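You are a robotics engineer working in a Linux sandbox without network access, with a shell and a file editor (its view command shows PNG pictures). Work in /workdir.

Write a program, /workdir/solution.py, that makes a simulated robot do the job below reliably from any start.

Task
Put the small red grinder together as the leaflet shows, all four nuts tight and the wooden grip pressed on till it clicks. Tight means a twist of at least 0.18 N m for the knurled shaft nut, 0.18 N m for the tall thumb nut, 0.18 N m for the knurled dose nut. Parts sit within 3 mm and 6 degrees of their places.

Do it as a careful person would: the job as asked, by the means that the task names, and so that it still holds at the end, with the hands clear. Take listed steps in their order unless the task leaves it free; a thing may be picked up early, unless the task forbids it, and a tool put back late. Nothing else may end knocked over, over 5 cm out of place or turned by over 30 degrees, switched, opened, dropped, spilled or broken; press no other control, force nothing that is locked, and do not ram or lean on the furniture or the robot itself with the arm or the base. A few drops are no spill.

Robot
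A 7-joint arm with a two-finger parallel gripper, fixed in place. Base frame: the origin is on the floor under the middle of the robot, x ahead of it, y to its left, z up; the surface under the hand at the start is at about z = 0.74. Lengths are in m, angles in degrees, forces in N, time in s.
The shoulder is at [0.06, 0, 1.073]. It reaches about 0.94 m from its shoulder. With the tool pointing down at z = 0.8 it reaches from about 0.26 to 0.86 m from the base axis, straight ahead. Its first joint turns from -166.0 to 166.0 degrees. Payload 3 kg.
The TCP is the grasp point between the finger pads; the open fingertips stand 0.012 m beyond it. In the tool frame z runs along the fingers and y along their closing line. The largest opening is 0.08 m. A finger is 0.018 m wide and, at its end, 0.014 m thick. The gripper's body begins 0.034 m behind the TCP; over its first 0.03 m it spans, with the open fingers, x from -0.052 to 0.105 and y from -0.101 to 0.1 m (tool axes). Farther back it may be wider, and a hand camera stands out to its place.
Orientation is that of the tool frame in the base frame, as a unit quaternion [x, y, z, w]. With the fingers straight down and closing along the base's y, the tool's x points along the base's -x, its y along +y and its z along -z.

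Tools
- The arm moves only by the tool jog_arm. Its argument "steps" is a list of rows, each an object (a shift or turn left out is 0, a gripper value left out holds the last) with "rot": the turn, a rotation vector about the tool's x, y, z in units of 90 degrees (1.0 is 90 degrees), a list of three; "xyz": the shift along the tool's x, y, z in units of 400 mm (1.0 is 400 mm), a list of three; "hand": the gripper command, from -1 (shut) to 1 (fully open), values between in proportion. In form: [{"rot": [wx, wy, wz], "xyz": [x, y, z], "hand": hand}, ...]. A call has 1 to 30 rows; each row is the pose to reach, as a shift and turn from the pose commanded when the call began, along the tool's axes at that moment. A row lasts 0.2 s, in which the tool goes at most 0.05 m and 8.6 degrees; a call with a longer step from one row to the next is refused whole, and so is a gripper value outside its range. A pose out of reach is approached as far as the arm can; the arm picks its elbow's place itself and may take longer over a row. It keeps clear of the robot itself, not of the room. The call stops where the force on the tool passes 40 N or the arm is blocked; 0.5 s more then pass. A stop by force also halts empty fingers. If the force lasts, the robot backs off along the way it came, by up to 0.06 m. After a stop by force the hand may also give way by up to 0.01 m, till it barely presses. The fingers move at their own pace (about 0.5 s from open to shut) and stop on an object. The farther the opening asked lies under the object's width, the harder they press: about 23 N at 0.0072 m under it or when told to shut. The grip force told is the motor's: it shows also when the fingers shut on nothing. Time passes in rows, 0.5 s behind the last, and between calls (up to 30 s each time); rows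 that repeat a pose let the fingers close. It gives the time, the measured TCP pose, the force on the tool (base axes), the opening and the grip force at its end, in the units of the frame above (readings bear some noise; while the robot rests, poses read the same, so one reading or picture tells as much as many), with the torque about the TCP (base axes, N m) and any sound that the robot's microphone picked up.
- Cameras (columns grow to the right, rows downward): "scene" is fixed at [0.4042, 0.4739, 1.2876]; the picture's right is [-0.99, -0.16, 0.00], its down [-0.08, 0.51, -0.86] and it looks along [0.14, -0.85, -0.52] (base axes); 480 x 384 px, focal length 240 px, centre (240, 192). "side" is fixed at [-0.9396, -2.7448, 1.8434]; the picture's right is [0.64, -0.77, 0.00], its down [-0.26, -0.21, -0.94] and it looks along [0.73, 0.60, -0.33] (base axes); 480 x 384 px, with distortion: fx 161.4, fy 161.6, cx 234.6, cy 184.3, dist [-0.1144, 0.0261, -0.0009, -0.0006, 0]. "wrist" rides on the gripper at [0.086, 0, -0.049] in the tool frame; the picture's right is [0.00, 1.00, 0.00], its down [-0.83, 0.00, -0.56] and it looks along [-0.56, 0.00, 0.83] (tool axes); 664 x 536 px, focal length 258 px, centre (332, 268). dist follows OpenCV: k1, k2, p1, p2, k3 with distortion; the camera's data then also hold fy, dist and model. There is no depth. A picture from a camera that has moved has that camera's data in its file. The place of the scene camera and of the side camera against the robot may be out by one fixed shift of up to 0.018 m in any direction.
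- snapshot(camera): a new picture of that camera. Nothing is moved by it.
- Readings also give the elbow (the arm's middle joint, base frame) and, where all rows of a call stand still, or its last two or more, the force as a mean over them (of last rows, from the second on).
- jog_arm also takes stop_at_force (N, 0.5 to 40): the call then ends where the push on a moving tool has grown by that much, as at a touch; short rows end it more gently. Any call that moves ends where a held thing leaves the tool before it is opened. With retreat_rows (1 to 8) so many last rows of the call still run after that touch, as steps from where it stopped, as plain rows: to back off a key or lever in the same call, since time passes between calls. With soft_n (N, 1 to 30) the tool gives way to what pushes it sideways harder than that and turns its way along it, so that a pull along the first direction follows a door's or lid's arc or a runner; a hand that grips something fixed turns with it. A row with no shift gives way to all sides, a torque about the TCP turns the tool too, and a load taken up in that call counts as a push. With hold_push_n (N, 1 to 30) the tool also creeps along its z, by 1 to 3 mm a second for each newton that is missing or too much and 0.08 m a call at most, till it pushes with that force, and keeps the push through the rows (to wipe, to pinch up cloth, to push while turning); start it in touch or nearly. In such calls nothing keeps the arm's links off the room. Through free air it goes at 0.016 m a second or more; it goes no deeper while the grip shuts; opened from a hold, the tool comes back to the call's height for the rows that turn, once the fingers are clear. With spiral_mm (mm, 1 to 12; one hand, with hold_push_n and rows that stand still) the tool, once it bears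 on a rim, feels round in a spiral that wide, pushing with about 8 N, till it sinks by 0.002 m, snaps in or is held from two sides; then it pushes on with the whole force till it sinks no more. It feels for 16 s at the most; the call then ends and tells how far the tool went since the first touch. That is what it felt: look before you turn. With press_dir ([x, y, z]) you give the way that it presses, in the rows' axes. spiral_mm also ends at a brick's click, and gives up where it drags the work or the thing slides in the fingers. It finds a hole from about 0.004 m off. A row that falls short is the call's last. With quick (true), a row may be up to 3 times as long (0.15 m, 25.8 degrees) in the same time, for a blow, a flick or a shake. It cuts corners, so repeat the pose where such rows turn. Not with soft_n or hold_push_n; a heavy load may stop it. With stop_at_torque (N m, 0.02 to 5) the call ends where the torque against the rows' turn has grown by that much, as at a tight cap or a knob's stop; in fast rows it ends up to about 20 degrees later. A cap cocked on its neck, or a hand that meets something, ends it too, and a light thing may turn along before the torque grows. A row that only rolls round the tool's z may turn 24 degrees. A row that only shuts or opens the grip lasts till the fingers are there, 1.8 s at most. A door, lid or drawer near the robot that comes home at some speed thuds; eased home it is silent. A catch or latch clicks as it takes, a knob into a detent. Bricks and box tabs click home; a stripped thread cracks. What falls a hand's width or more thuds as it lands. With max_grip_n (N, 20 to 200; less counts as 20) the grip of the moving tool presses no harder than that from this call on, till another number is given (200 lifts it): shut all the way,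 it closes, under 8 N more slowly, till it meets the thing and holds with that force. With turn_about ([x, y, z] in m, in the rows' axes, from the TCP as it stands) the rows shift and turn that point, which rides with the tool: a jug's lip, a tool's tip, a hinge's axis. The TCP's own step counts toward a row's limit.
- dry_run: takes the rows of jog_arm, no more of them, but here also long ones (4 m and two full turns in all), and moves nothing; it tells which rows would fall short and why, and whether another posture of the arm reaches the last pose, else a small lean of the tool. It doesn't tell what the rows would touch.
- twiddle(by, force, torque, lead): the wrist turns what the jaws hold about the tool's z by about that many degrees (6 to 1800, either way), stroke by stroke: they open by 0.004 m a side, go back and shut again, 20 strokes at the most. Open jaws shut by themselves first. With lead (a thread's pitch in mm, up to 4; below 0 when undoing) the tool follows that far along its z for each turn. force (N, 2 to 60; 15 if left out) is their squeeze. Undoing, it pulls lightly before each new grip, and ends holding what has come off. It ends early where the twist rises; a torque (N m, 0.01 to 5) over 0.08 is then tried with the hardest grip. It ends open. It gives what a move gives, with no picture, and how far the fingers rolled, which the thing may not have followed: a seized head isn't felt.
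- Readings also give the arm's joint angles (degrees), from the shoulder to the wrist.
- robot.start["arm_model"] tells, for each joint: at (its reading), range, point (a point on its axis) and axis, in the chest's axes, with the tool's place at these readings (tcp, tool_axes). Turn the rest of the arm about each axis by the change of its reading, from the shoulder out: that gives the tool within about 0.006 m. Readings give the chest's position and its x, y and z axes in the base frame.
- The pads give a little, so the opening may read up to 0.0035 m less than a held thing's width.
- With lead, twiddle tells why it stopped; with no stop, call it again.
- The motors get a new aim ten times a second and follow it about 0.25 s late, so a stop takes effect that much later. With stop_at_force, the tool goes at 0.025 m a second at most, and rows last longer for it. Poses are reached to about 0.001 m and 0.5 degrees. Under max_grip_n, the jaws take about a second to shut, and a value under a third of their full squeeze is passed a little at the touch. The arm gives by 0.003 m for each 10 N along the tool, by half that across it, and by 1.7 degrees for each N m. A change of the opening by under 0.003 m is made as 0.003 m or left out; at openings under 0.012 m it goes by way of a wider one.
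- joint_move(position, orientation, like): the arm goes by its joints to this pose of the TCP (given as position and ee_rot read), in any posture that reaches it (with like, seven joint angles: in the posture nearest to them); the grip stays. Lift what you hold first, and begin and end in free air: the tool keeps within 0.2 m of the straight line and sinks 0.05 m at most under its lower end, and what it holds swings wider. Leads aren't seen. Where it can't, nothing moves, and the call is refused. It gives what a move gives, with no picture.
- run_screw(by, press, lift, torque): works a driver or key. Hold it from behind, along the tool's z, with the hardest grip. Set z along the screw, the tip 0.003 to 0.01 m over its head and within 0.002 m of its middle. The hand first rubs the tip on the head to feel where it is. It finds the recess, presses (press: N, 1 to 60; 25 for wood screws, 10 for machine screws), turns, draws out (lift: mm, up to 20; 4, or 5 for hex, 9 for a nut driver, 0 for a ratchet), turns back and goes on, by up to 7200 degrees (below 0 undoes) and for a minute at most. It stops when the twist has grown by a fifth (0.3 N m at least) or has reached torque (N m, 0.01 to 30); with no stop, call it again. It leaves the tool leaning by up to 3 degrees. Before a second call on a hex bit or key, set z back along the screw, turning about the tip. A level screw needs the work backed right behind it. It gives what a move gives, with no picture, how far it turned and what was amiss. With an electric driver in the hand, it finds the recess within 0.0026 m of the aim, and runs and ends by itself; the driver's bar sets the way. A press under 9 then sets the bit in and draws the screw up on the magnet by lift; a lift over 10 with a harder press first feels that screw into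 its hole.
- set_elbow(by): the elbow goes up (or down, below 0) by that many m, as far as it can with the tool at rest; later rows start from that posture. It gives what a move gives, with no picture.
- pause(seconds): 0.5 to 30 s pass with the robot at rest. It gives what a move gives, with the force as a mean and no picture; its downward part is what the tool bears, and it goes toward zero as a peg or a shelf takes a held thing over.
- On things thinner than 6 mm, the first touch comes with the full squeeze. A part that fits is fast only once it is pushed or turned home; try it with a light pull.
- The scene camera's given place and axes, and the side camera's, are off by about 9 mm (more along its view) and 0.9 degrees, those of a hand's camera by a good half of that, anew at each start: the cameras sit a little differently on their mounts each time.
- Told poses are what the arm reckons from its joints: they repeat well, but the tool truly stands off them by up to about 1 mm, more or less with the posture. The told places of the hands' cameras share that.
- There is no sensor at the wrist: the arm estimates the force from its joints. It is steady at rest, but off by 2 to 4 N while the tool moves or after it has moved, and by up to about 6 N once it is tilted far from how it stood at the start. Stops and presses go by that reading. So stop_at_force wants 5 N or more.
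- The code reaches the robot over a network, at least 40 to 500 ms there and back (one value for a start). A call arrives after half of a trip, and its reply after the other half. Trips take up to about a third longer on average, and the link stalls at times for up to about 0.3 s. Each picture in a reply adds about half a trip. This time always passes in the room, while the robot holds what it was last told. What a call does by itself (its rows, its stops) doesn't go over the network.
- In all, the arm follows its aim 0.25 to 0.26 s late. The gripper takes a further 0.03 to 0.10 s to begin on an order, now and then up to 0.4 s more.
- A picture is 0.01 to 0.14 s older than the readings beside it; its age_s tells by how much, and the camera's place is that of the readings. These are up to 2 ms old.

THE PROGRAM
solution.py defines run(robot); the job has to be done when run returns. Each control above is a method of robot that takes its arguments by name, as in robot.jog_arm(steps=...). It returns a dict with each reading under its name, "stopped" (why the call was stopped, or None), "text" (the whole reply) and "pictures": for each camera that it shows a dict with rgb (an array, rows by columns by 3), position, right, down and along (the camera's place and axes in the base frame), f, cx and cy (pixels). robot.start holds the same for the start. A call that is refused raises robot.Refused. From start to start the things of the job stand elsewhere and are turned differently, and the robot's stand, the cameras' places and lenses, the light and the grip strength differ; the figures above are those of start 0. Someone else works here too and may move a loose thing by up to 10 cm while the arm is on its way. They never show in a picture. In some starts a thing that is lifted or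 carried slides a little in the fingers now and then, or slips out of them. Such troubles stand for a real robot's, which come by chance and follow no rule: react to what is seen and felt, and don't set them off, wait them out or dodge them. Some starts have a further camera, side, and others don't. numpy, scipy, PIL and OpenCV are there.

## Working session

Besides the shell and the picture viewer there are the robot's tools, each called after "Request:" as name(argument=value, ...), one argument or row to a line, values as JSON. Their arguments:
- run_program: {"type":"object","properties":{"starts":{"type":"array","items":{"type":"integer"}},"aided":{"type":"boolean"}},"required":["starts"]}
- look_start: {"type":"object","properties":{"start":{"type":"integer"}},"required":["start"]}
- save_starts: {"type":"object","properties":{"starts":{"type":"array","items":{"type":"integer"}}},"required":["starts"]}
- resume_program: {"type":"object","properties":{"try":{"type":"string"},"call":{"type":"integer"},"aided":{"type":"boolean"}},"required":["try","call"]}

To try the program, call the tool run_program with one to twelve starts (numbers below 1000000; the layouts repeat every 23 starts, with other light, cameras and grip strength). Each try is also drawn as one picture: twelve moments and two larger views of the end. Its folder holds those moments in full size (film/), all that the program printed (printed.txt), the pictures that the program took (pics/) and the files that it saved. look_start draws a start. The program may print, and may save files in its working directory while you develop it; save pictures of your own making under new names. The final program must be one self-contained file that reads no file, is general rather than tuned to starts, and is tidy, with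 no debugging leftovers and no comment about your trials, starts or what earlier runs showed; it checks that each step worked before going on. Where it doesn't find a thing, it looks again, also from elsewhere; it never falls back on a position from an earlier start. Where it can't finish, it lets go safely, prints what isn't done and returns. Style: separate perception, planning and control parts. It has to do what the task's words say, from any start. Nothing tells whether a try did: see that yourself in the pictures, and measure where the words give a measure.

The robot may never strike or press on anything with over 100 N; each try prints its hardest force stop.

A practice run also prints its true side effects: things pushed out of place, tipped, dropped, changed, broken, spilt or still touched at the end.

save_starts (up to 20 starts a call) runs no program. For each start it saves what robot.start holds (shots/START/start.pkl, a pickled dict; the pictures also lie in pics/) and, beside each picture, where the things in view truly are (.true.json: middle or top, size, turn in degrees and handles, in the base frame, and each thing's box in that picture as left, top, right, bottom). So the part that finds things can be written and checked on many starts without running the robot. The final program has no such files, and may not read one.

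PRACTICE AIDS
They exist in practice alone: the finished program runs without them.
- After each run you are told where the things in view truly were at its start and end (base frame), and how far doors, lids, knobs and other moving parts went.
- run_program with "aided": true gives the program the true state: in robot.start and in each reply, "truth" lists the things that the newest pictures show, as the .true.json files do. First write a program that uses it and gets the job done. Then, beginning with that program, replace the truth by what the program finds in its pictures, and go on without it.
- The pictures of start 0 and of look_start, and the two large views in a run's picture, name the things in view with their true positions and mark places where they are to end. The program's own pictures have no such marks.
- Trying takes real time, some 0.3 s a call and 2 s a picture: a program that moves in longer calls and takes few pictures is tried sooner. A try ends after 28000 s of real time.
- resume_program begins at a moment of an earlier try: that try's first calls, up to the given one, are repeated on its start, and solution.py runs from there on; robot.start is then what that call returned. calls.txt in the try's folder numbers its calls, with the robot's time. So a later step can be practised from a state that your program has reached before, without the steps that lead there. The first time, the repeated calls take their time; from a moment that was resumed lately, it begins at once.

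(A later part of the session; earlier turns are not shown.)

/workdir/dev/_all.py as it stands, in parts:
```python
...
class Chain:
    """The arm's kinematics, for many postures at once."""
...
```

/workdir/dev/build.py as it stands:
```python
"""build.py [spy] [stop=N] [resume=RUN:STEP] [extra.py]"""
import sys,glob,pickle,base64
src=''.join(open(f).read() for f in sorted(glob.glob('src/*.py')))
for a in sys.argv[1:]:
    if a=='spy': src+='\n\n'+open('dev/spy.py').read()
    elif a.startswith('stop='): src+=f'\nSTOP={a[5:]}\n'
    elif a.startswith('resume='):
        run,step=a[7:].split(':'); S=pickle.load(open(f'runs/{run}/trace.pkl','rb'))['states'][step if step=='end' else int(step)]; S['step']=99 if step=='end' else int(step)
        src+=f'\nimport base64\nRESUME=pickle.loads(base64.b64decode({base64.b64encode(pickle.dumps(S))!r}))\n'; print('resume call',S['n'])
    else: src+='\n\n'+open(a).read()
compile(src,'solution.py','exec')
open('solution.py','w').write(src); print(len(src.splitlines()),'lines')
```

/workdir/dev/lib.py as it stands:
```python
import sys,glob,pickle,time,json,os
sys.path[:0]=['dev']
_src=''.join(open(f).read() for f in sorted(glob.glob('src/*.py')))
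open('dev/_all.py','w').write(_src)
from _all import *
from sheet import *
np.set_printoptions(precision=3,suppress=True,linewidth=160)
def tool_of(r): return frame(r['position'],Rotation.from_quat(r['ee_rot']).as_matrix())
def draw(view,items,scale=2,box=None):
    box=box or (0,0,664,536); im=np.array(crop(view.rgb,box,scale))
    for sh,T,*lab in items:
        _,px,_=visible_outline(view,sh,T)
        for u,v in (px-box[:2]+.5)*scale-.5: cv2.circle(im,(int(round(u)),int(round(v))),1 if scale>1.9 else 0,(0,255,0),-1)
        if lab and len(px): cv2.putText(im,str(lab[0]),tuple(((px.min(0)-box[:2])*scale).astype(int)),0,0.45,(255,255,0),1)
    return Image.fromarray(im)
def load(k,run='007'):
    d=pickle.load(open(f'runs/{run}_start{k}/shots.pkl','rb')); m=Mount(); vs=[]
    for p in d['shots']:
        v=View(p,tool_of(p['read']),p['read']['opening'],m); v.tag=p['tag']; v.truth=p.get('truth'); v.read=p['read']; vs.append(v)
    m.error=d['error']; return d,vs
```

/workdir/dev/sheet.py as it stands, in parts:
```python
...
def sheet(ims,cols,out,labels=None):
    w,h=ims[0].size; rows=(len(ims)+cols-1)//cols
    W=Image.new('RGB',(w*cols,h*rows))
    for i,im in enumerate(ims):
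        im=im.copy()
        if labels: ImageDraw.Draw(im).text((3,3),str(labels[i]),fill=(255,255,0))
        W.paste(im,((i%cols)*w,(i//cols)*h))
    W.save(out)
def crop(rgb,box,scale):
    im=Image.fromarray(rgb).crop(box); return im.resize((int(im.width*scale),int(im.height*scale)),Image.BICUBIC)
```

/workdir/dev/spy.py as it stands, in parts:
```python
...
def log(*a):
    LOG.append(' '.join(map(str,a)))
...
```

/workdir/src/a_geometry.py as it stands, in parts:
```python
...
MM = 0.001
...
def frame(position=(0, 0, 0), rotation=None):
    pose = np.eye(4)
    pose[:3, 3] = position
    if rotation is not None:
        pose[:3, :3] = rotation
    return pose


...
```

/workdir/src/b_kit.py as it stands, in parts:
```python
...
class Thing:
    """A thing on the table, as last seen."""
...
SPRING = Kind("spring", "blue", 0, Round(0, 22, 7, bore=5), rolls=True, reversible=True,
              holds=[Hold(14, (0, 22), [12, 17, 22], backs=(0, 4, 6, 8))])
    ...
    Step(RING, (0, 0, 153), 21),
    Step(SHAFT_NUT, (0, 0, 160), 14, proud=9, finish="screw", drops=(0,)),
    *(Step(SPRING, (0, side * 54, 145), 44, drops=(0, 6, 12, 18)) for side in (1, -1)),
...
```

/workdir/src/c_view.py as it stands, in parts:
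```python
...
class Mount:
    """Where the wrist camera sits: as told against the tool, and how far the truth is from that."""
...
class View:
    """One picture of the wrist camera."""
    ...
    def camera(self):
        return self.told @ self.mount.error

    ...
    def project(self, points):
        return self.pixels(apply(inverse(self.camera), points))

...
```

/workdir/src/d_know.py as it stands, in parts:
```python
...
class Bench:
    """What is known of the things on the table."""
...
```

```bash
cd /workdir && cat runs/008_start11/log.txt | cut -c1-230
```

```text
  #1 jog_[6] t2 [ 70.2  -1.9 307.4] l1 F[0.3 0.  1.2] o80.0 g0 q[ 47  -3   5 126   0  58  12]
  #3 snap
  #4 jog_[15] t7 [ 42.3  25.  307.6] l0 F[-1.4  0.8  0. ] o80.0 g0 q[ 45   1   4 121   0  58 -91]
  #6 snap
  #7 jog_[15] t12 [ 21.7  -7.  307.1] l0 F[ 0.5 -0.6  1. ] o80.0 g0 q[  43    5    9  116   -1   59 -187]
  #9 snap
  #10 jog_[30] t20 [ 40.8 -19.9 306.6] l0 F[-0.1  0.3  0.6] o80.0 g0 q[ 46   2   8 120   0  58  19]
  #11 jog_[11] t22 [ 47.9 -25.  306.7] l0 F[ 0.6 -0.2 -0.3] o80.0 g0 q[ 46   1   9 121   0  58  95]
  #13 snap
  #14 jog_[18] t28 [137.5  65.  313. ] l24 F[ 0.8 -0.9 -0.5] o80.0 g0 q[ 56 -25 -14 153  16  33 -49]
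  #16 snap
 calib s0.69 n5 body [427.9 456.1 740. ] -135.0527800491082 mount [-4.7  2.8  0.7] [ 0.4  0.3 -0.1]
  #17 jog_[13] t33 [ 210.9 -348.6  380.2] l12 F[0.2 0.5 1.9] o80.0 g0 q[ 77   6  19 102  -7  83 -22]
  #19 snap
  #20 jog_[7] t36 [ 211.  -123.4  380. ] l12 F[-0.1  2.1  0.9] o80.0 g0 q[ 71 -20   4 131  -7  77 -43]
  #22 snap
  #23 jog_[6] t39 [269.1  57.3 379.4] l12 F[-2.   1.1  1. ] o80.0 g0 q[ 56 -38  -5 145  -9  84 -25]
  #25 snap
  #26 jog_[6] t42 [284.6 212.7 380. ] l12 F[-1.1  0.7  0.4] o80.0 g0 q[ 39 -34 -16 141 -11  84 -10]
  #28 snap
  #29 jog_[6] t45 [275.  402.1 379.9] l12 F[-1.8 -0.4  0.6] o80.0 g0 q[ 30 -12 -29 121 -10  81 -15]
  #31 snap
  #32 jog_[7] t48 [ 55.1 406.7 380.5] l12 F[-1.6  0.1  0.9] o80.0 g0 q[ 33  22 -24  82   3  88 -31]
  #34 snap
  #35 jog_[6] t51 [ 38.6 237.7 379.9] l12 F[ 0.1 -0.3  1.6] o80.0 g0 q[ 43   7 -14 102  -8  79 -48]
  #37 snap
  #38 jog_[6] t54 [-86.5  84.  380.1] l12 F[0.1 0.7 0.9] o80.0 g0 q[ 49  26  -4  74  -8  87 -54]
  #40 snap
  #41 jog_[6] t57 [-18.7 -78.9 379.2] l12 F[0.6 0.2 1.1] o80.0 g0 q[ 61  15   1  91 -11  80 -56]
  #43 snap
  #44 jog_[8] t60 [  13.8 -335.8  380.1] l12 F[ 0.1 -0.9  0.7] o80.0 g0 q[ 78  39   7  53  -8 100 -17]
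  #46 snap
 search 0.5 11s found ['grounds tray[117 145   8]', 'large lid[-93 189  14]', 'hopper[-111 -185   49]', 'doser glass[-38 443  39]', 'small lid[162 422  15]', 'burr housing[  52 -518   25]', 'rack[ 210 -270   10]', 'ring stand[ -30
 search 0.3 0s found [] missing []
== step 0 burr carrier (call 46)
  #47 jog_[8] t75 [ -14.3 -346.1  112.4] l0 F[0.1 0.3 2.1] o80.0 g0 q[ 72  46   9  83  -8  51 -36]
  #49 snap
 confirm spring True s0.88 n1 d[-1.5  1.3 -4.9] r[0.2 0.3 0. ] 
 plan 0s burr carrier direct 1.9 [c0.0 lean1 w24 o37 at[ -23.3 -362.5    7.8] q[ 80  58   0  74   0  47 -83]] -> [c1.0 lean0 w24 o37 at[  0.   -1.5 152.5] q[ 51  19   0 119   0  42 -34]]
  #50 jog_[1] h37 t78 [ -14.6 -345.   111.8] l0 F[-0.3 -0.2  1.8] o37.5 g0 q[ 72  46   9  83  -8  51 -36]
  #51 jog_[7] t80 [ -22.8 -363.4   52.7] l0 F[-0.6 -0.8  1.2] o37.5 g0 q[ 69  56  15  75 -16  50 -76]
  #53 snap
 confirm burr carrier True s0.66 n2 d[ 0.2 -0.4  0.4] r[-0.4  0.  -0.9] TRUTH[ -24.4 -364.     7. ] off[-1.3 -2.  -1.2] tilt0 yaw205
  #54 jog_[1] t82 [ -21.9 -363.6   47.6] l0 F[ 0.2 -0.7  1. ] o37.5 g0 q[ 69  57  15  75 -16  50 -75]
  #55 jog_[6, 6.0] t84 [ -22.3 -363.6   22.7] l0 F[-0.2 -0.3  0.8] o37.5 g0 q[ 70  60  14  74 -16  48 -75]
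  #56 jog_[1] h0 t84 [ -22.3 -363.6   22.7] l0 F[-0.1 -0.6  0.6] o22.9 g25 q[ 70  60  14  74 -16  48 -75]
  #57 jog_[6, 12] t86 [ -22.1 -362.8   47.7] l0 F[-0.6  0.1 -1. ] o22.9 g25 q[ 69  57  15  75 -16  50 -75]
  #59 snap
 load burr carrier s0.55 d[-0.9  0.2  1. ] r[ 0.  -0.2  0.2] TRUTH[ -23.7 -363.3   33. ] off[-1.7 -0.8  0.9] tilt0 yaw205
  #60 jog_[30] t94 [-27.5 -85.5 249.8] l1 F[0.3 0.4 0.5] o22.9 g25 q[ 66  19  -8 106   2  56  45]
  #61 jog_[7] t96 [  1.3  -0.9 247.6] l0 F[-0.2  2.   0.7] o22.9 g25 q[ 65  12 -14 117   4  52  83]
  #62 jog_[8, 8] t98 [  0.9  -0.5 208.9] l0 F[0.4 0.1 1.2] o22.9 g24 q[ 68  15 -17 118   6  47  82]
  #64 snap
 load burr carrier s0.59 d[-0.  0. -0.] r[-0.1 -0.  -2.1] TRUTH[  2.1  -0.5 194. ] off[1.8 0.4 0.1] tilt1 yaw7
 body d[ 0.1  0.2 -0.2] r[-0.1 -0.1  0.1]
  #65 jog_[1] t100 [  0.5  -0.4 201.7] l0 F[0.2 0.5 1.4] o22.9 g25 q[ 68  16 -17 118   7  46  83]
  #66 jog_[8, 6.0] t103 [  0.   -0.5 167.6] l0 F[-0.2 -0.7  3.1] o22.9 g25 q[ 67  20 -16 119   8  42  82] stopped in row 8: the force on the tool changed by as much as was asked; the commanded pose now lies on the row's line, as f
  #67 jog_[1] h37 t104 [ -2.1  -0.7 167.6] l0 F[3.7 4.1 0.5] o35.7 g0 q[ 67  20 -16 119   8  42  82]
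  #68 jog_[5, 12] t105 [  0.6  -0.5 192. ] l0 F[-0.1 -0.6  0.3] o37.0 g0 q[ 67  17 -16 119   7  45  83]
  #69 jog_[6] t107 [  1.7  -9.6 240. ] l0 F[-0.9 -0.4 -0.5] o37.0 g0 q[ 66  13 -14 116   4  52  70]
  #71 snap
  #72 jog_[15] t112 [ 10.8   2.4 240.1] l0 F[0.1 0.5 0.7] o37.0 g0 q[ 54  10  -4 119   1  50 -30]
  #74 snap
 body d[ 0.1 -0.   0.1] r[ 0.  -0.1  0. ]
 inspect burr carrier s0.50 at[  0.1  -0.6 145.4] d[ 0.1 -0.6  0.4] r[0.  0.1 0.8] TRUTH[  1.4   0.2 152. ] off[ 1.3  2.3 -0.9] tilt0 yaw5
== step 1 burr ring (call 74)
  #75 jog_[15] t117 [  86.5 -346.1  109.5] l0 F[-0.3  0.7  1.7] o37.0 g0 q[ 74  34  11 106  -9  41 -50]
  #77 snap
 confirm spring True s0.85 n1 d[ 1.8  2.  -1.3] r[ 0.1 -0.  -0. ] 
 plan 0s burr ring direct 2.1 [c0.0 lean0 w50 o63 at[  85.9 -367.5    2.7] q[ 86  46   0  99   0  34 -44]] -> [c0.8 lean0 w50 o63 at[  0.   -0.  157.5] q[ 51  19   0 119   0  42 -34]]
  #78 jog_[1] h63 t120 [  86.5 -345.7  109.5] l0 F[-0.6  0.5  1.6] o63.0 g0 q[ 74  33  11 106  -9  41 -50]
  #79 jog_[2] t121 [  84.8 -367.7   45.3] l0 F[-0.4  0.3  0.3] o63.0 g0 q[ 78  43   8 100  -9  37 -39]
  #81 snap
 confirm burr ring True s0.61 n2 d[-0.   0.3  0.1] r[-0.  -0.3  0. ] TRUTH[  85.2 -366.     4. ] off[-0.5  1.7  1.2] tilt0 yaw141
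  #82 jog_[1] t122 [  85.6 -368.6   40.8] l0 F[-0.7 -0.4  0.8] o63.0 g0 q[ 78  44   8 100  -9  37 -39]
  #83 jog_[6, 6.0] t124 [  85.6 -368.3   15.3] l0 F[-0.3 -0.5  0.9] o63.0 g0 q[ 78  47   8  99  -9  35 -38]
  #84 jog_[1] h0 t126 [  85.6 -368.1   15.2] l0 F[-0.4 -0.7  1. ] o49.2 g25 q[ 78  47   8  99  -9  35 -38]
  #85 jog_[6, 12] t128 [  86.3 -368.2   39.9] l1 F[ 0.  -0.2 -0.9] o49.2 g25 q[ 79  43   7 100  -7  37 -40]
  #87 snap
 load burr ring s0.80 d[ 1.2  0.2 -0.6] r[ 0.2 -0.7  0. ] TRUTH[  86.6 -366.    29. ] off[0.2 1.  0. ] tilt0 yaw141
  #88 jog_[28] t135 [ -0.2   1.4 239.4] l1 F[-1.3  1.3 -1.3] o49.2 g25 q[ 65  13 -15 117   5  51  52]
  #89 jog_[8, 8] t137 [ -0.1   1.5 200.8] l1 F[-0.1 -0.9  1.1] o49.2 g25 q[ 68  16 -17 118   8  47  51]
  #91 snap
 load burr ring s0.83 d[-0.5 -0.1  0.4] r[ 0.2 -0.2  0. ] TRUTH[  0.7  -0.5 190. ] off[ 0.9 -0.9  0.4] tilt1 yaw6
 body d[-0.  -0.3 -0.2] r[-0.  -0.1  0.1]
  #92 jog_[1] t139 [ -0.3   1.1 193.9] l1 F[ 0.  -1.2  0.6] o49.2 g25 q[ 67  17 -17 118   9  46  50]
  #93 jog_[6, 6.0] t141 [ -0.9   0.4 168.2] l1 F[-0.9 -1.3  5.1] o49.2 g25 q[ 67  20 -16 119  10  43  49]
  #94 jog_[1] h63 t142 [ -0.8   0.4 165.8] l1 F[-0.3 -0.6  1.5] o63.1 g0 q[ 67  20 -16 119  10  43  49]
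  #95 jog_[6, 12] t144 [ -0.9   0.5 194.3] l1 F[-0.2  0.2  0. ] o63.1 g0 q[ 67  17 -17 118   8  46  50]
  #96 jog_[7] t146 [  8.2  -6.5 245.1] l0 F[-0.8 -0.1 -0.1] o63.1 g0 q[ 65  11 -14 118   3  52  30]
  #98 snap
  #99 jog_[15] t151 [  8.2   7.3 245.6] l0 F[-1.  -1.1  1.3] o63.1 g0 q[ 58  10  -7 118   2  51 -71]
  #101 snap
 body d[-0.1 -0.3 -0. ] r[-0.1 -0.   0.1]
 inspect burr ring s0.62 at[  0.6  -1.  153.3] d[ 0.6 -1.   0.3] r[-0.7 -0.4 -0. ] TRUTH[  0.7  -0.5 157. ] off[ 0.2  0.5 -0.8] tilt0 yaw6
== step 2 shaft nut (call 101)
  #102 jog_[14] t156 [ 262.1 -361.3  101.9] l0 F[-0.7 -0.1  0.4] o63.1 g0 q[ 88  20   9 131  -6  29 -37]
  #104 snap
 plan 0s shaft nut direct 0.0 [c0.0 lean0 w30 o43 at[ 260.1 -373.3    7.2] q[ 98  33   0 126   0  20 -82]] -> [c0.0 lean0 w30 o43 at[  0.  -0. 176.] q[ 51  17   0 119   0  44 -44]]
  #105 jog_[1] h43 t158 [ 262.  -361.2  102. ] l0 F[-0.5 -0.3  0.2] o43.2 g0 q[ 88  20   9 131  -6  29 -38]
  #106 jog_[6] t160 [ 260.1 -373.6   53. ] l1 F[0.2 0.7 1.4] o43.2 g0 q[ 81  29  16 128 -16  25 -70]
  #108 snap
 confirm shaft nut True s1.13 n2 d[-0.1  0.   0.1] r[-0.3  0.1 -0. ] TRUTH[ 259.9 -373.6    7. ] off[-0.3 -0.2 -0.3] tilt0 yaw62
  #109 jog_[1] t162 [ 260.3 -373.8   47.6] l1 F[0.2 1.  1.3] o43.2 g0 q[ 82  30  15 127 -17  25 -70]
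  #110 jog_[7, 6.0] t164 [ 260.1 -374.6   15.6] l1 F[0.1 0.1 2.2] o43.2 g0 q[ 84  34  12 126 -17  21 -69]
  #111 jog_[1] h0 t164 [ 260.4 -374.3   15.3] l1 F[ 0.  -0.1  1.6] o27.4 g25 q[ 84  34  12 126 -17  22 -70]
  #112 jog_[6, 12] t166 [ 260.5 -373.7   40.2] l1 F[ 0.4 -0.1 -0.9] o27.4 g24 q[ 82  31  14 127 -16  24 -70]
  #114 snap
 load shaft nut s0.70 d[-0.6  0.1  2.1] r[-0.2 -0.6 -0. ] TRUTH[ 259.9 -373.6   32. ] off[-0.9  0.8  0.8] tilt0 yaw66
  #115 jog_[28] t174 [  0.7  -0.  238.4] l1 F[-0.9  1.2  0.2] o27.4 g25 q[ 56  13  -5 116   2  52   5]
  #116 jog_[8, 8] t176 [  0.2   0.5 201.4] l1 F[ 0.9 -0.2  1.4] o27.4 g25 q[ 56  16  -5 118   2  47   5]
  #118 snap
 load shaft nut s0.82 d[ 0.6 -0.  -0.4] r[0.1 0.6 0. ] TRUTH[  1.4   0.2 194. ] off[ 1.2 -0.1  0.8] tilt2 yaw-68
 body d[-0.1 -0.  -0.3] r[ 0. -0.  0.]
  #119 jog_[1] t178 [  0.3   0.8 194.1] l0 F[1.  0.1 0.4] o27.4 g25 q[ 58  16  -8 118   3  46   4]
  #120 jog_[3, 6.0] t179 [ -0.9  -0.  184.7] l0 F[0.9 0.2 1.7] o27.4 g25 q[ 58  18  -7 118   3  44   4] stopped in row 3: the force on the tool changed by as much as was asked; the commanded pose now lies on the row's line, as far
  #121 jog_[1] h43 t180 [  0.3   0.  184.7] l0 F[1.  0.2 1.3] o43.3 g0 q[ 58  17  -8 119   3  44   4]
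  #122 jog_[7, 12] t182 [  0.2  -0.2 215.2] l0 F[ 0.3 -0.1 -1. ] o43.3 g0 q[ 58  14  -7 118   3  48   4]
  #123 jog_[1] h42 t183 [  0.2  -0.2 214.9] l0 F[ 0.2 -0.2 -1. ] o43.3 g0 q[ 58  14  -7 118   3  48   4]
  #124 jog_[13] t186 [  1.4  -0.  211.1] l0 F[ 0.2 -0.8  1. ] o43.3 g0 q[ 53  14  -2 118   1  47 -39]
  #125 jog_[6, 6.0] t188 [  1.1  -0.  186. ] l0 F[0.3 0.4 1.2] o43.3 g0 q[ 52  17  -2 119   1  44 -40]
  #126 twid[1800.0, 20, 0.3, 1.25] t252 [  0.1   0.1 182.3] l1 F[ 0.3  0.2 -0.3] o42.4 g0 q[ 87  22 -37 118  20  46 118] fingers rolled: 1070.0 strokes: 7
  #127 twid[1526.4, 20, 0.3, 1.25] t312 [  0.2   0.3 179.5] l1 F[ 0.1 -0.6  0.8] o42.4 g0 q[ 87  22 -38 119  20  44 119] fingers rolled: 900.0 strokes: 6
  #128 twid[720.0, 20, 0.3, 1.25] t337 [  0.2  -0.3 178.3] l1 F[-0.6 -0.1  1. ] o42.8 g0 q[ 76  20 -26 119  13  44  80] fingers rolled: 149.0 strokes: 3 stopped: the twist at the wrist rose to the torque asked for
  #129 jog_[6, 12] t338 [  0.2   0.4 206.3] l1 F[-0.1 -0.1  0. ] o42.8 g0 q[ 76  17 -26 118  11  47  81]
  #130 jog_[6] t340 [  0.   -2.5 244.1] l0 F[-0.6 -0.6 -0.7] o42.8 g0 q[ 72  13 -22 117   6  51  48]
  #132 snap
  #133 jog_[15] t345 [  5.   -1.3 244.2] l1 F[0.  0.5 0. ] o42.8 g0 q[ 64  11 -13 118   3  50 -51]
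  #135 snap
 body d[ 0.  -0.1  0.2] r[ 0.  -0.   0.1]
 inspect shaft nut s0.62 at[  0.6  -0.1 162.3] d[ 0.6 -0.1  2.3] r[ 0.1 -1.  -0. ] TRUTH[  0.    0.2 169. ] off[-0.5  0.3 -0.3] tilt0 yaw-59
== step 3 spring (call 135)
hardest []
```

View /workdir/runs/008_start11/film.png

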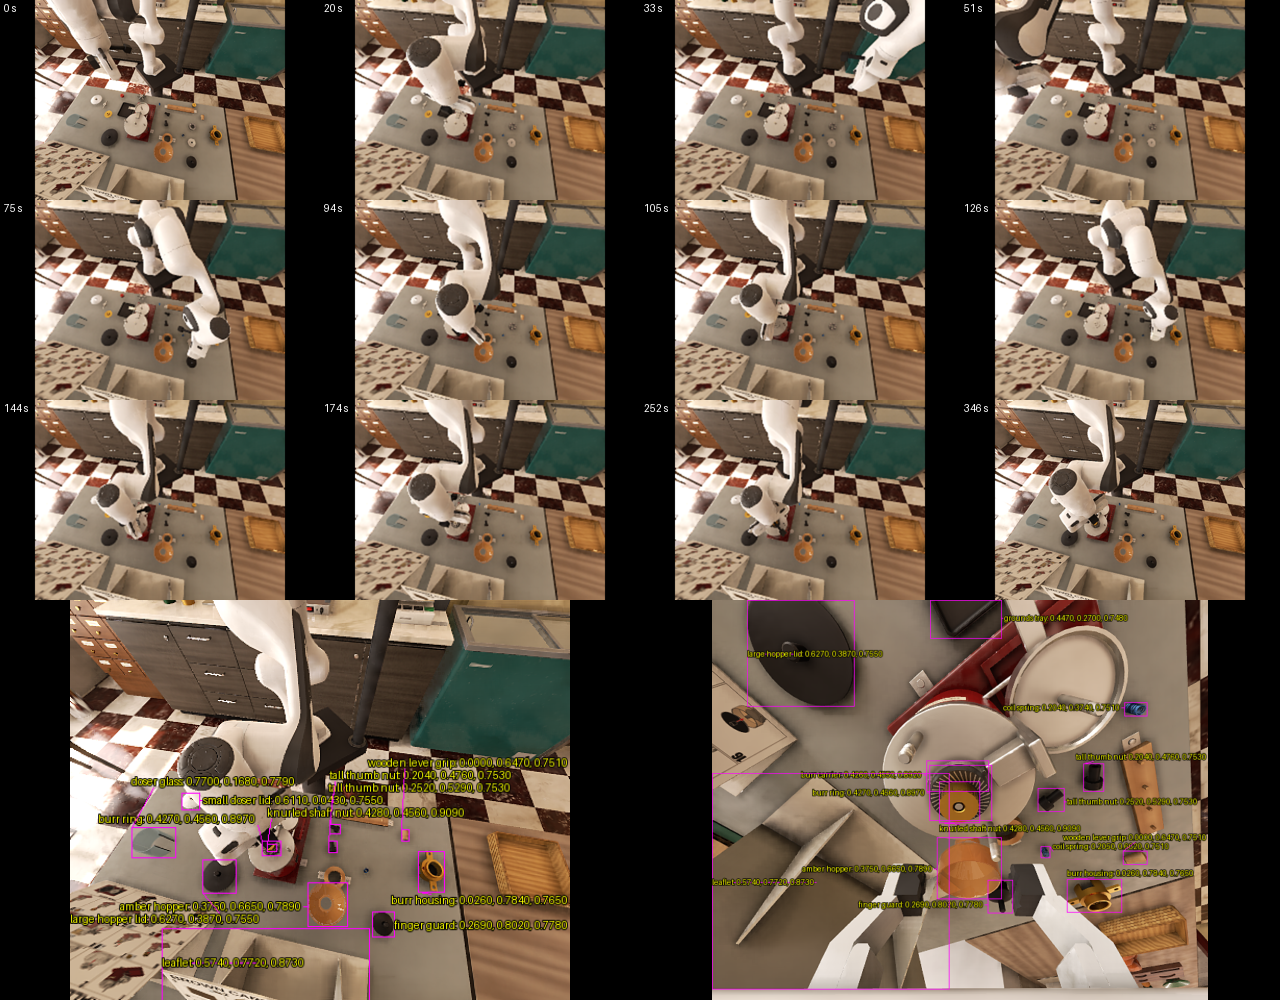

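```bash
cd /workdir && sed -i 's/Step(SHAFT_NUT, (0, 0, 160), 14, proud=9/Step(SHAFT_NUT, (0, 0, 162), 12, proud=7/' src/b_kit.py
cat > dev/lg.sh <<'E'
#!/bin/bash
# lg.sh RUN [from [to [v]]]
f=/workdir/runs/$1/log.txt; a=${2:--1}; b=${3:-99}
awk -v a=$a -v b=$b -v v="$4" 'BEGIN{s=-1} /^== step/{s=$3} s>=a && s<=b { if (v=="v" || $0 !~ /^  #/ || $0 ~ /stopped|REFUSED|twid|sound|spiral|click/) print }' $f | grep -v ' snap$' | sed -e 's/  */ /g' -e 's/\[ /[/g' -e 's/ \]/]/g' -e 's/: the force on the tool changed by as much.*/ (force)/' -e 's/jog_//' | cut -c1-${W:-260}
E
chmod +x dev/lg.sh; python3 dev/build.py spy resume=008_start11:3 stop=8
```

```text
resume call 135
2012 lines
```

Request:
resume_program(
  try="008_start11",
  call=135,
  aided=true,
)

```text
start 11: the program ran to its end; ended at 716 s after 131 calls; force stops 0; side effects: deca thumb0 is still touched; picture: runs/009_start11/film.png
truly, at the start (base frame, m): burr carrier middle [0.188, 0.731, 0.747], turned 160.0 degrees; burr ring middle [0.109, 0.655, 0.744], turned 96.0 degrees; coil spring middle [0.204, 0.374, 0.751], turned 118.0 degrees; coil spring middle [0.205, 0.662, 0.751], turned 59.0 degrees; burr housing middle [0.026, 0.784, 0.765], turned 48.0 degrees; amber hopper middle [0.375, 0.665, 0.789], turned 134.0 degrees; finger guard middle [0.269, 0.802, 0.778], turned 93.0 degrees; large hopper lid middle [0.627, 0.387, 0.755], turned -26.0 degrees; doser star middle [0.288, 0.227, 0.75], turned -98.0 degrees; dose plate middle [0.577, 0.218, 0.747], turned 43.0 degrees; doser sweeper middle [0.57, 0.126, 0.746], turned -136.0 degrees; doser glass middle [0.77, 0.168, 0.779], turned 54.0 degrees; small doser lid middle [0.611, 0.043, 0.755], turned -109.0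 degrees; grounds tray middle [0.447, 0.27, 0.748], turned -49.0 degrees; knurled shaft nut middle [-0.02, 0.537, 0.747], turned 17.0 degrees; tall thumb nut middle [0.252, 0.529, 0.753], turned -119.0 degrees
truly, at the end (base frame, m): burr housing middle [0.428, 0.457, 0.912], turned -45.0 degrees; amber hopper middle [0.375, 0.665, 0.789], turned 134.0 degrees; finger guard middle [0.269, 0.802, 0.778], turned 93.0 degrees; large hopper lid middle [0.627, 0.387, 0.755], turned -26.0 degrees; doser star middle [0.288, 0.227, 0.75], turned -98.0 degrees; dose plate middle [0.577, 0.218, 0.747], turned 43.0 degrees; doser sweeper middle [0.57, 0.126, 0.746], turned -136.0 degrees; doser glass middle [0.77, 0.168, 0.779], turned 54.0 degrees; small doser lid middle [0.611, 0.043, 0.755], turned -109.0 degrees; grounds tray middle [0.447, 0.27, 0.748], turned -49.0 degrees; knurled shaft nut middle [0.428, 0.456, 0.909], turned -104.0 degrees; tall thumb nut middle [0.252, 0.529, 0.778], turned -21.0 degrees; tall thumb nut middle [0.466, 0.418, 0.932], turned 37.0 degrees; knurled dose nut middle [0.42, 0.129, 0.749], turned 46.0 degrees; wooden lever grip middle [0.0, 0.647, 0.751], turned 119.0 degrees; leaflet middle [0.574, 0.772, 0.873], turned 135.0 degrees
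there is no free way
53, in f
    t=time.process_time(); r=orig(*a,**k)
                             ~~~~^^^^^^^^
  File "solution.py", line 1897, in fit
    part = self.insert(step, move.place)
  File "solution.py", line 1818, in insert
    view = self.bring(access, clear + 12 * MM)
  File "solution.py", line 1793, in bring
    self.travel(shifted(place @ inverse(self.load.pose), above * Z), access.joints)
    ~~~~~~~~~~~^^^^^^^^^^^^^^^^^^^^^^^^^^^^^^^^^^^^^^^^^^^^^^^^^^^^^^^^^^^^^^^^^^^^
  File "solution.py", line 1682, in travel
    raise Setback("there is no free way")
<run_path>.Setback: there is no free way
```

```bash
cd /workdir && dev/lg.sh 009_start11 3 7 | head -70
```

```text
== step 3 spring (call 136)
 confirm spring True s0.81 n1 d[-2.8 0.9 -1.4] r[0.2 -0.1 0.] 
 plan 1s spring direct 1.6 [c0.0 lean1 w14 o27 at[11.3 -307.4 4.5] q[78 49 0 94 0 37 -42]] -> [c0.8 lean0 w14 o27 at[0. 54. 156.] q[46 18 0 120 0 42 -49]]
 confirm spring True s0.85 n2 d[-1.4 1.7 -1.] r[-0. 0.2 -0.] TRUTH[12.3 -303.2 11.] off[1.2 6.5 7.5] tilt0 yaw104
 load spring s0.70 d[-4.7 0.7 2.] r[0.5 -3.4 -0.] TRUTH[10.9 -303.2 36.] off[1.8 10.5 9.3] tilt0 yaw103
 load spring s0.58 d[-5.3 0.4 1.4] r[0.3 0.7 0.] TRUTH[6.3 46.2 222.] off[9.5 -12.8 11.3] tilt4 yaw-31
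 body d[-0.1 0.3 -0.4] r[0. -0.1 0.]
 body d[0. -0. 0.3] r[-0.1 -0. 0.]
 inspect spring s0.03 at[3.3 52.4 145.5] d[3.3 -1.6 0.5] r[-0.9 0.2 -0.] TRUTH[5.6 44. 156.] off[2.3 -8.6 -0.5] tilt0 yaw-27
== step 4 spring (call 163)
 plan 1s spring direct 1.7 [c0.0 lean0 w14 o27 at[217.1 -101.5 10.3] q[69 20 0 153 0 7 -61]] -> [c0.8 lean0 w14 o27 at[0. -54. 156.] q[56 20 0 117 0 43 -49]]
 confirm spring True s0.71 n2 d[-0.5 0.6 -2.5] r[-0. 0.3 -0.] TRUTH[216.5 -100. 11.] off[-0.5 2.2 3.2] tilt0 yaw163
 load spring s0.63 d[-5.4 0.5 2.4] r[0.1 -2.9 -0.] TRUTH[216.5 -100. 36.] off[-0.1 7.5 6.3] tilt0 yaw163
 load spring s0.73 d[-1.9 0.2 0.7] r[0. -2.9 -0.] TRUTH[5. -58.5 219.] off[5.7 -5.9 7.5] tilt3 yaw28
 body d[0.3 0.4 -0.6] r[0.1 -0.1 0.]
 #182 [11, 6.0] t414 [2.8 -57. 210.7] l6 F[-0.6 -0.1 1.1] o12.7 g25 q[62 17 -7 114 9 52 54] stopped in row 5 (force)
 #183 [3, 8, 4] t424 [8.1 -56.9 201.9] l6 F[-0.8 -1.3 3.8] o12.7 g26 q[62 17 -7 116 9 50 55] the tool went since the first touch: [-0.0035, -0.0038, -0.0089] stopped in row 3: it sank and bears again, or is held from two sides; the commanded pose is now the me
 body d[-0.3 -0.1 0.1] r[0.1 0.1 0.1]
 inspect spring s0.03 at[-0.7 -56.6 172.9] d[-0.7 -2.6 -0.5] r[0.5 -1.1 -0.3] TRUTH[11.4 -60.6 156.] off[12.3 -3.9 -27.9] tilt0 yaw19
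== step 5 burr housing (call 191)
 plan 0s burr housing direct 0.0 [c0.0 lean1 w54 o67 at[52.8 -516.9 25.4] q[93 67 0 54 0 59 -76]] -> [c0.0 lean0 w54 o67 at[0. -0. 175.] q[51 16 0 118 0 46 -24]]
 confirm burr housing True s0.79 n2 d[0.3 -0.1 -0.1] r[-0.1 -0.4 -0.3] TRUTH[52.8 -516. 25.] off[0.1 0.8 -0.3] tilt0 yaw93
 load burr housing s0.73 d[-0.3 0.3 -0.4] r[-0.1 -0.1 -1.] TRUTH[52.8 -516. 50.] off[-0.1 0.3 -0.1] tilt0 yaw93
 load burr housing s0.75 d[0.4 0. -0.1] r[-0.1 0.2 -0.2] TRUTH[0. 0.2 208.] off[0.3 -0.3 -0.8] tilt0 yaw-2
 body d[-0. -0.1 0.6] r[-0. -0. -0.]
 #210 [6, 6.0] t463 [-0.7 0.2 214.8] l0 F[0.1 -0.7 -1.5] o53.9 g25 q[56 14 -5 118 2 48 -24] stopped in row 4 (force)
 #211 [3, 8, 4] t471 [0.8 3.2 205.7] l6 F[0.2 -1.3 -2.6] o53.9 g25 q[53 15 -3 118 9 48 -31] the tool went since the first touch: [0.0006, -0.0032, -0.0076] stopped in row 3: it sank and bears again, or is held from two sides; the commanded pose is now the meas
 body d[0. 0.1 0.2] r[0.1 0. 0.]
 inspect burr housing s0.68 at[0.2 -0.2 146.9] d[0.2 -0.2 -10.9] r[0.3 -2.9 0.2] TRUTH[-0.7 -0.5 172.] off[0.4 -0.1 0.1] tilt3 yaw0
== step 6 thumb nut (call 219)
 plan 0s thumb nut direct 6.2 [c2.5 lean37 w26 o39 at[143.9 -173.8 10.9] q[85 41 -5 108 -19 64 -21]] -> [c3.1 lean52 w26 o39 at[0. 54. 203.] q[34 10 4 131 85 41 -127]]
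 confirm thumb nut True s0.88 n2 d[0.2 -1.4 1.6] r[0.2 0.1 -0.3] TRUTH[144.4 -172.2 13.] off[-0.2 0.4 0.5] tilt90 yaw-20
 load thumb nut s0.79 d[0.3 0.1 1.4] r[0. 0.2 -0.] TRUTH[145.1 -171.5 38.] off[0.2 0.6 1.] tilt90 yaw-90
 load thumb nut s0.79 d[-0.1 0.1 0.] r[0.1 0.2 -0.2] TRUTH[-0. 53.9 220.] off[-0.8 -1.1 -0.2] tilt1 yaw90
 body d[-0.4 0.9 -0.2] r[0.3 0. 0.1]
 #238 [3, 6.0] t511 [-6.1 53.9 215.3] l53 F[-3.4 -0.1 2.7] o25.3 g25 q[35 58 22 49 -12 128 -171] stopped in row 3 (force)
 #244 twid[1800.0, 20, 0.3, 1.25] t584 [0.4 53.8 223.] l1 F[0.4 -0.1 0.5] o39.1 g0 q[40 13 6 119 -2 47 107] fingers rolled: 1050.0 strokes: 7
 #245 twid[1800.0, 20, 0.3, 1.25] t653 [0.1 54.1 219.6] l0 F[-0.5 1.3 0.3] o38.9 g0 q[36 14 10 118 -3 48 98] fingers rolled: 1070.0 strokes: 7
 #246 twid[1800.0, 20, 0.3, 1.25] t688 [0. 54.1 219.4] l0 F[0.2 0. 1.9] o39.1 g0 q[19 15 28 118 -9 49 -53] fingers rolled: 199.0 strokes: 4 stopped: the twist at the wrist rose to the torque asked for
 body d[0.1 -0.1 0.1] r[-0. -0.1 0.]
 inspect thumb nut s0.66 at[0.2 53.8 173.] d[0.2 -0.2 6.] r[-0. -0.1 0.] TRUTH[73. -175.8 13.] off[72.9 -229.6 -179.] tilt90 yaw-74
== step 7 thumb nut (call 253)
 confirm hopper True s0.57 n1 d[1.9 1.1 0.2] r[0.1 0.1 -0.] 
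 confirm thumb nut True s0.90 n1 d[1. -1.8 0.4] r[0.2 -0.1 0.7] 
 plan 1s thumb nut direct 9.9 [c3.9 lean29 w26 o39 at[71.4 -175.7 11.1] q[68 49 1 91 3 69 6]] -> [c5.1 lean60 w26 o39 at[0. -54. 203.] q[36 36 7 91 43 94 -136]]
 confirm thumb nut True s0.91 n2 d[-0.8 -0.6 1.3] r[-0.3 0.2 -0.2] TRUTH[73. -175.8 13.] off[0.7 -0.1 0.7] tilt90 yaw-74
 load thumb nut s0.74 d[0.1 0.2 0.3] r[0. 0.4 -0.1] TRUTH[73. -175.8 38.] off[0.7 0.3 1.1] tilt90 yaw24
 SETBACK there is no free way
Traceback (most recent call last):
 File "solution.py", line 2000, in run
 F.assemble()
 ~~~~~~~~~~^^
 File "solution.py", line 1913, in assemble
 self.fit(step)
 ~~~~~~~~^^^^^^
 File "solution.py", line 1999, in <lambda>
 F.explore=lambda:None; F.fetch_early=lambda:None; fit0=F.fit; F.fit=lambda step:fit0(step) if STEPS.index(step)>=S['step'] else True
 ~~~~^^^^^^
 File "solution.py", line 1953, in f
 t=time.process_time(); r=orig(*a,**k)
 ~~~~^^^^^^^^
 File "solution.py", line 1897, in fit
 part = self.insert(step, move.place)
 File "solution.py", line 1818, in insert
 view = self.bring(access, clear + 12 * MM)
 File "solution.py", line 1793, in bring
 self.travel(shifted(place @ inverse(self.load.pose), above * Z), access.joints)
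 ~~~~~~~~~~~^^^^^^^^^^^^^^^^^^^^^^^^^^^^^^^^^^^^^^^^^^^^^^^^^^^^^^^^^^^^^^^^^^^^
 File "solution.py", line 1682, in travel
 raise Setback("there is no free way")
```

View /workdir/runs/009_start11/film.png

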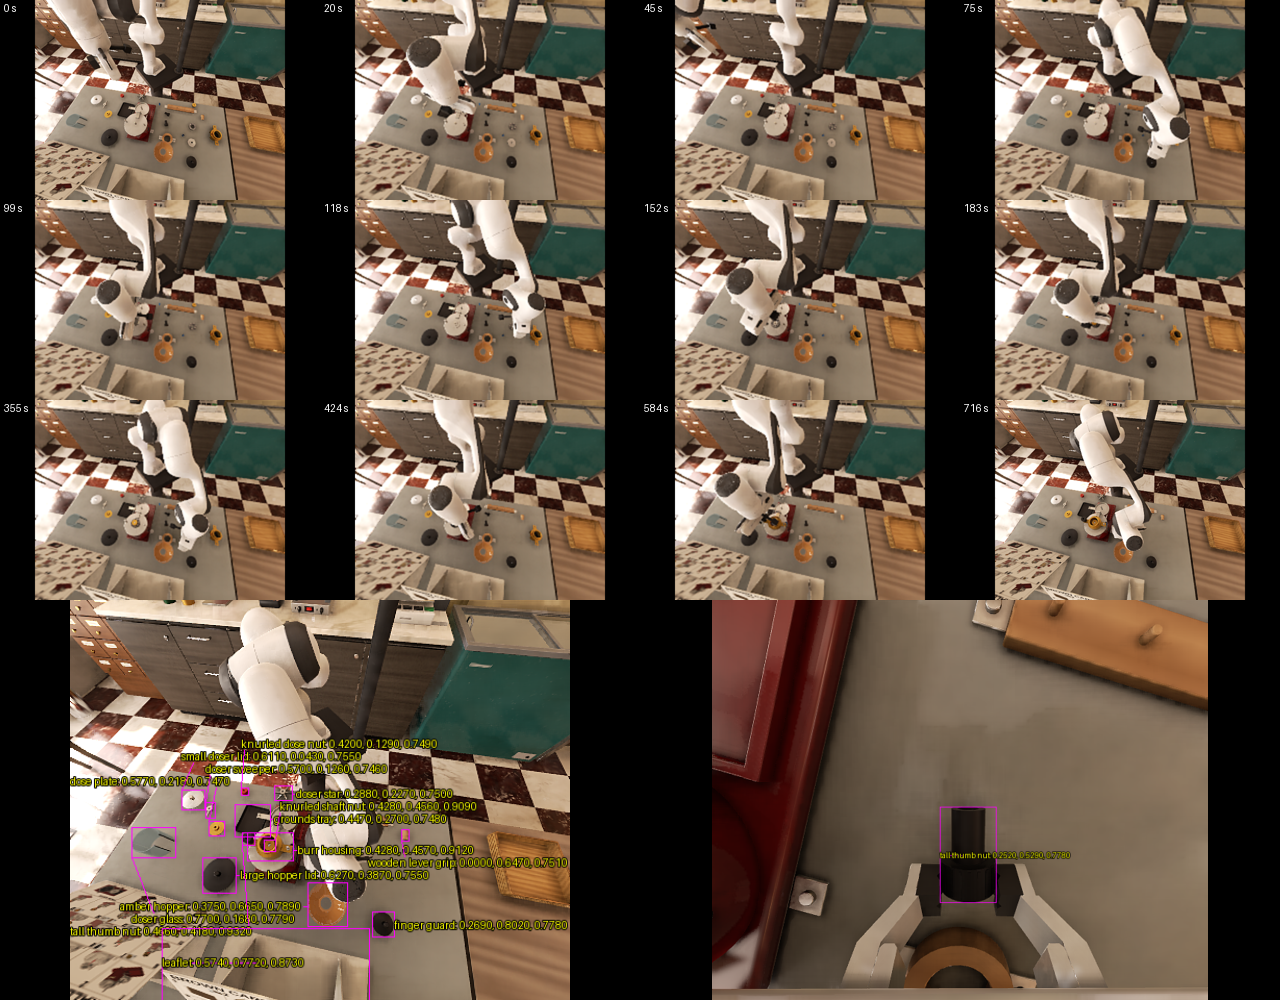

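```bash
cd /workdir && cat dev/sheet.py; ls runs/009_start11/pics | grep png | tr '\n' ' '; dev/lg.sh 009_start11 3 3 v | cut -c1-110 | head -30; cat runs/009_start11/pics/$(ls runs/009_start11/pics | grep json | tail -1) | head -c 600
```

```text
import pickle,sys,numpy as np
from PIL import Image, ImageDraw
def sheet(ims,cols,out,labels=None):
    w,h=ims[0].size; rows=(len(ims)+cols-1)//cols
    W=Image.new('RGB',(w*cols,h*rows))
    for i,im in enumerate(ims):
        im=im.copy()
        if labels: ImageDraw.Draw(im).text((3,3),str(labels[i]),fill=(255,255,0))
        W.paste(im,((i%cols)*w,(i//cols)*h))
    W.save(out)
def crop(rgb,box,scale):
    im=Image.fromarray(rgb).crop(box); return im.resize((int(im.width*scale),int(im.height*scale)),Image.BICUBIC)
163_wrist.png 167_wrist.png 172_wrist.png 178_wrist.png 182_wrist.png 190_wrist.png 193_wrist.png 196_wrist.png 201_wrist.png 207_wrist.png 211_wrist.png 220_wrist.png 223_wrist.png 226_wrist.png 230_wrist.png 237_wrist.png 241_wrist.png 250_wrist.png 253_wrist.png 256_wrist.png 260_wrist.png 267_wrist.png 271_wrist.png 288_wrist.png 291_wrist.png 294_wrist.png 298_wrist.png 304_wrist.png == step 3 spring (call 136)
 #137 [10] t350 [13.9 -297.6 93.6] l1 F[0.2 0.5 0.4] o42.8 g0 q[78 39 -1 98 1 42 -42]
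 confirm spring True s0.81 n1 d[-2.8 0.9 -1.4] r[0.2 -0.1 0.] 
 plan 1s spring direct 1.6 [c0.0 lean1 w14 o27 at[11.3 -307.4 4.5] q[78 49 0 94 0 37 -42]] -> [c0.8 lean0 w14 
 #140 [1] h27 t354 [13.9 -297.4 93.5] l1 F[0.3 0.7 0.5] o26.7 g0 q[78 39 -1 98 1 42 -42]
 #141 [2] t355 [10.3 -307.1 52.4] l1 F[0.9 0. 1.7] o26.7 g0 q[79 45 -2 95 2 39 -44]
 confirm spring True s0.85 n2 d[-1.4 1.7 -1.] r[-0. 0.2 -0.] TRUTH[12.3 -303.2 11.] off[1.2 6.5 7.5] tilt0 yaw
 #144 [1] t357 [10.1 -309.6 47.6] l1 F[0.6 0. 1.7] o26.7 g0 q[79 46 -2 95 2 39 -43]
 #145 [6, 6.0] t359 [9.5 -309.4 18.4] l1 F[-1. 0.6 2.1] o26.7 g0 q[79 49 -1 93 2 37 -43]
 #146 [1] h0 t360 [9.5 -309.4 18.3] l1 F[-1. 0.6 1.9] o13.0 g25 q[79 49 -1 93 2 37 -43]
 #147 [6, 12] t361 [9.6 -309.1 42.9] l1 F[0.4 -0.5 -0.2] o13.0 g24 q[79 46 -1 94 2 39 -43]
 load spring s0.70 d[-4.7 0.7 2.] r[0.5 -3.4 -0.] TRUTH[10.9 -303.2 36.] off[1.8 10.5 9.3] tilt0 yaw103
 #150 [28] t369 [3.2 52.4 243.] l3 F[-0.8 0.2 1.] o13.0 g25 q[71 13 -27 117 11 53 53]
 #151 [3, 8] t370 [2.7 52.4 228.8] l3 F[-0.1 0.4 1.4] o13.0 g25 q[71 14 -27 118 12 52 52]
 load spring s0.58 d[-5.3 0.4 1.4] r[0.3 0.7 0.] TRUTH[6.3 46.2 222.] off[9.5 -12.8 11.3] tilt4 yaw-31
 body d[-0.1 0.3 -0.4] r[0. -0.1 0.]
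 #154 [1] t372 [5.4 47.9 222.8] l3 F[0. 0.8 0.2] o13.0 g25 q[74 14 -29 119 13 50 52]
 #155 [11, 6.0] t375 [5.3 47.8 172.5] l3 F[-1.1 2. 1.6] o13.0 g25 q[72 19 -27 120 17 44 50]
 #156 [1] h27 t376 [5.3 47.8 172.3] l3 F[-1.1 1.9 1.6] o27.0 g0 q[72 19 -27 120 17 44 50]
 #157 [6, 12] t378 [5.7 47.8 199.5] l3 F[-0.2 0.7 0.2] o27.0 g0 q[73 16 -28 120 14 47 51]
 #158 [8] t380 [-3.1 52.3 227.4] l0 F[0.1 -0.1 0.6] o27.0 g0 q[69 14 -24 118 7 49 21]
 #161 [18] t386 [5.2 51.8 227.3] l0 F[-0.8 1.4 0.4] o27.0 g0 q[56 12 -11 120 3 48 -96]
 body d[0. -0. 0.3] r[-0.1 -0. 0.]
 inspect spring s0.03 at[3.3 52.4 145.5] d[3.3 -1.6 0.5] r[-0.9 0.2 -0.] TRUTH[5.6 44. 156.] off[2.3 -8.6 -0.5
{"position": [0.236, 0.5004, 0.868], "right": [-0.8744, 0.4852, 0.0018], "down": [0.4834, 0.871, 0.0881], "along": [0.0411, 0.0779, -0.9962], "f": 257.6, "cx": 332.0, "cy": 268.0, "age_s": 0.023}
```

```bash
cd /workdir && cat >> dev/lib.py <<'E'
class Run:
    def __init__(s,run):
        s.run=run; s.t=pickle.load(open(f'runs/{run}/trace.pkl','rb')); s.states=s.t['states']
        st=s.states[min(k for k in s.states if k!='end')] if len(s.states)>1 else s.states['end']
        s.mount=Mount(); s.mount.samples,s.mount.told,s.mount.error=st['mount']; s.body=st['things'][0][1]
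        R=s.t['replies']; s.snaps=[i for i,r in enumerate(R) if r[1]=='snapshot']; s.files=sorted(glob.glob(f'runs/{run}/pics/*_wrist.png'),key=lambda f:int(os.path.basename(f).split('_')[0]))[-len(s.snaps):]
        s.numbers=[R[i][0] for i in s.snaps]
    def view(s,n):
        k=s.numbers.index(n); R=s.t['replies']; i=s.snaps[k]; p=dict(R[i][3]['pictures']['wrist']); p['rgb']=np.array(Image.open(s.files[k]).convert('RGB'))
        rd=R[i-1][3]; v=View(p,tool_of(rd),rd['opening'],s.mount); v.truth=R[i][3].get('truth'); v.read=rd; return v
    def bench(s,step):
        S=s.states[step]; K={k.name:k for k in globals().values() if isinstance(k,Kind)}
        b=Bench(S['things'][0][1]); b.things+=[Thing(K[n],p,l) for n,p,l in S['things'][1:]]; b.fitted=[b.things[i] for i in S['fitted']]; b.missing=[K[n] for n in S['missing']]
        return b
    def chain(s): return Chain(s.t['first'])
def around(v,p,half=45):
    u=v.project(np.array([p]))[0].astype(int); return (u[0]-half,u[1]-half,u[0]+half,u[1]+half)
E
cat > dev/t.py <<'E'
from lib import *
r=Run('009_start11'); print(r.numbers)
ims=[]
for n in (139,143,149,153,166,170):
    v=r.view(n); t=min([t for t in v.truth if 'spring' in t['name']],key=lambda t:np.linalg.norm(t['centre']-v.camera[:3,3]))
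    print(t)
    T=frame(np.array(t['centre'])-11*MM*Z); box=around(v,t['centre'],40)
    ims+= [crop(v.rgb,box,4),draw(v,[(SPRING.shape,T)],4,box)]
sheet(ims,4,'v/a.png')
E
python3 dev/t.py
```

```text
[139, 143, 149, 153, 160, 163, 166, 170, 176, 180, 188, 191, 194, 198, 204, 208, 216, 219, 222, 226, 232, 236, 250, 253, 256, 260, 266]
{'name': 'coil spring', 'centre': [0.205, 0.662, 0.751], 'size': [0.014, 0.014, 0.022], 'yaw': 59.0, 'tilt': 0, 'foot_top_z': [0.74, 0.762]}
{'name': 'coil spring', 'centre': [0.205, 0.662, 0.751], 'size': [0.014, 0.014, 0.022], 'yaw': 59.0, 'tilt': 0, 'foot_top_z': [0.74, 0.762]}
{'name': 'coil spring', 'centre': [0.206, 0.663, 0.776], 'size': [0.014, 0.014, 0.022], 'yaw': 58.0, 'tilt': 0, 'foot_top_z': [0.765, 0.787]}
{'name': 'coil spring', 'centre': [0.456, 0.419, 0.962], 'size': [0.014, 0.014, 0.022], 'yaw': -76.0, 'tilt': 4, 'foot_top_z': [0.951, 0.974]}
{'name': 'coil spring', 'centre': [0.204, 0.374, 0.751], 'size': [0.014, 0.014, 0.022], 'yaw': 118.0, 'tilt': 0, 'foot_top_z': [0.74, 0.762]}
{'name': 'coil spring', 'centre': [0.204, 0.374, 0.751], 'size': [0.014, 0.014, 0.022], 'yaw': 118.0, 'tilt': 0, 'foot_top_z': [0.74, 0.762]}
```

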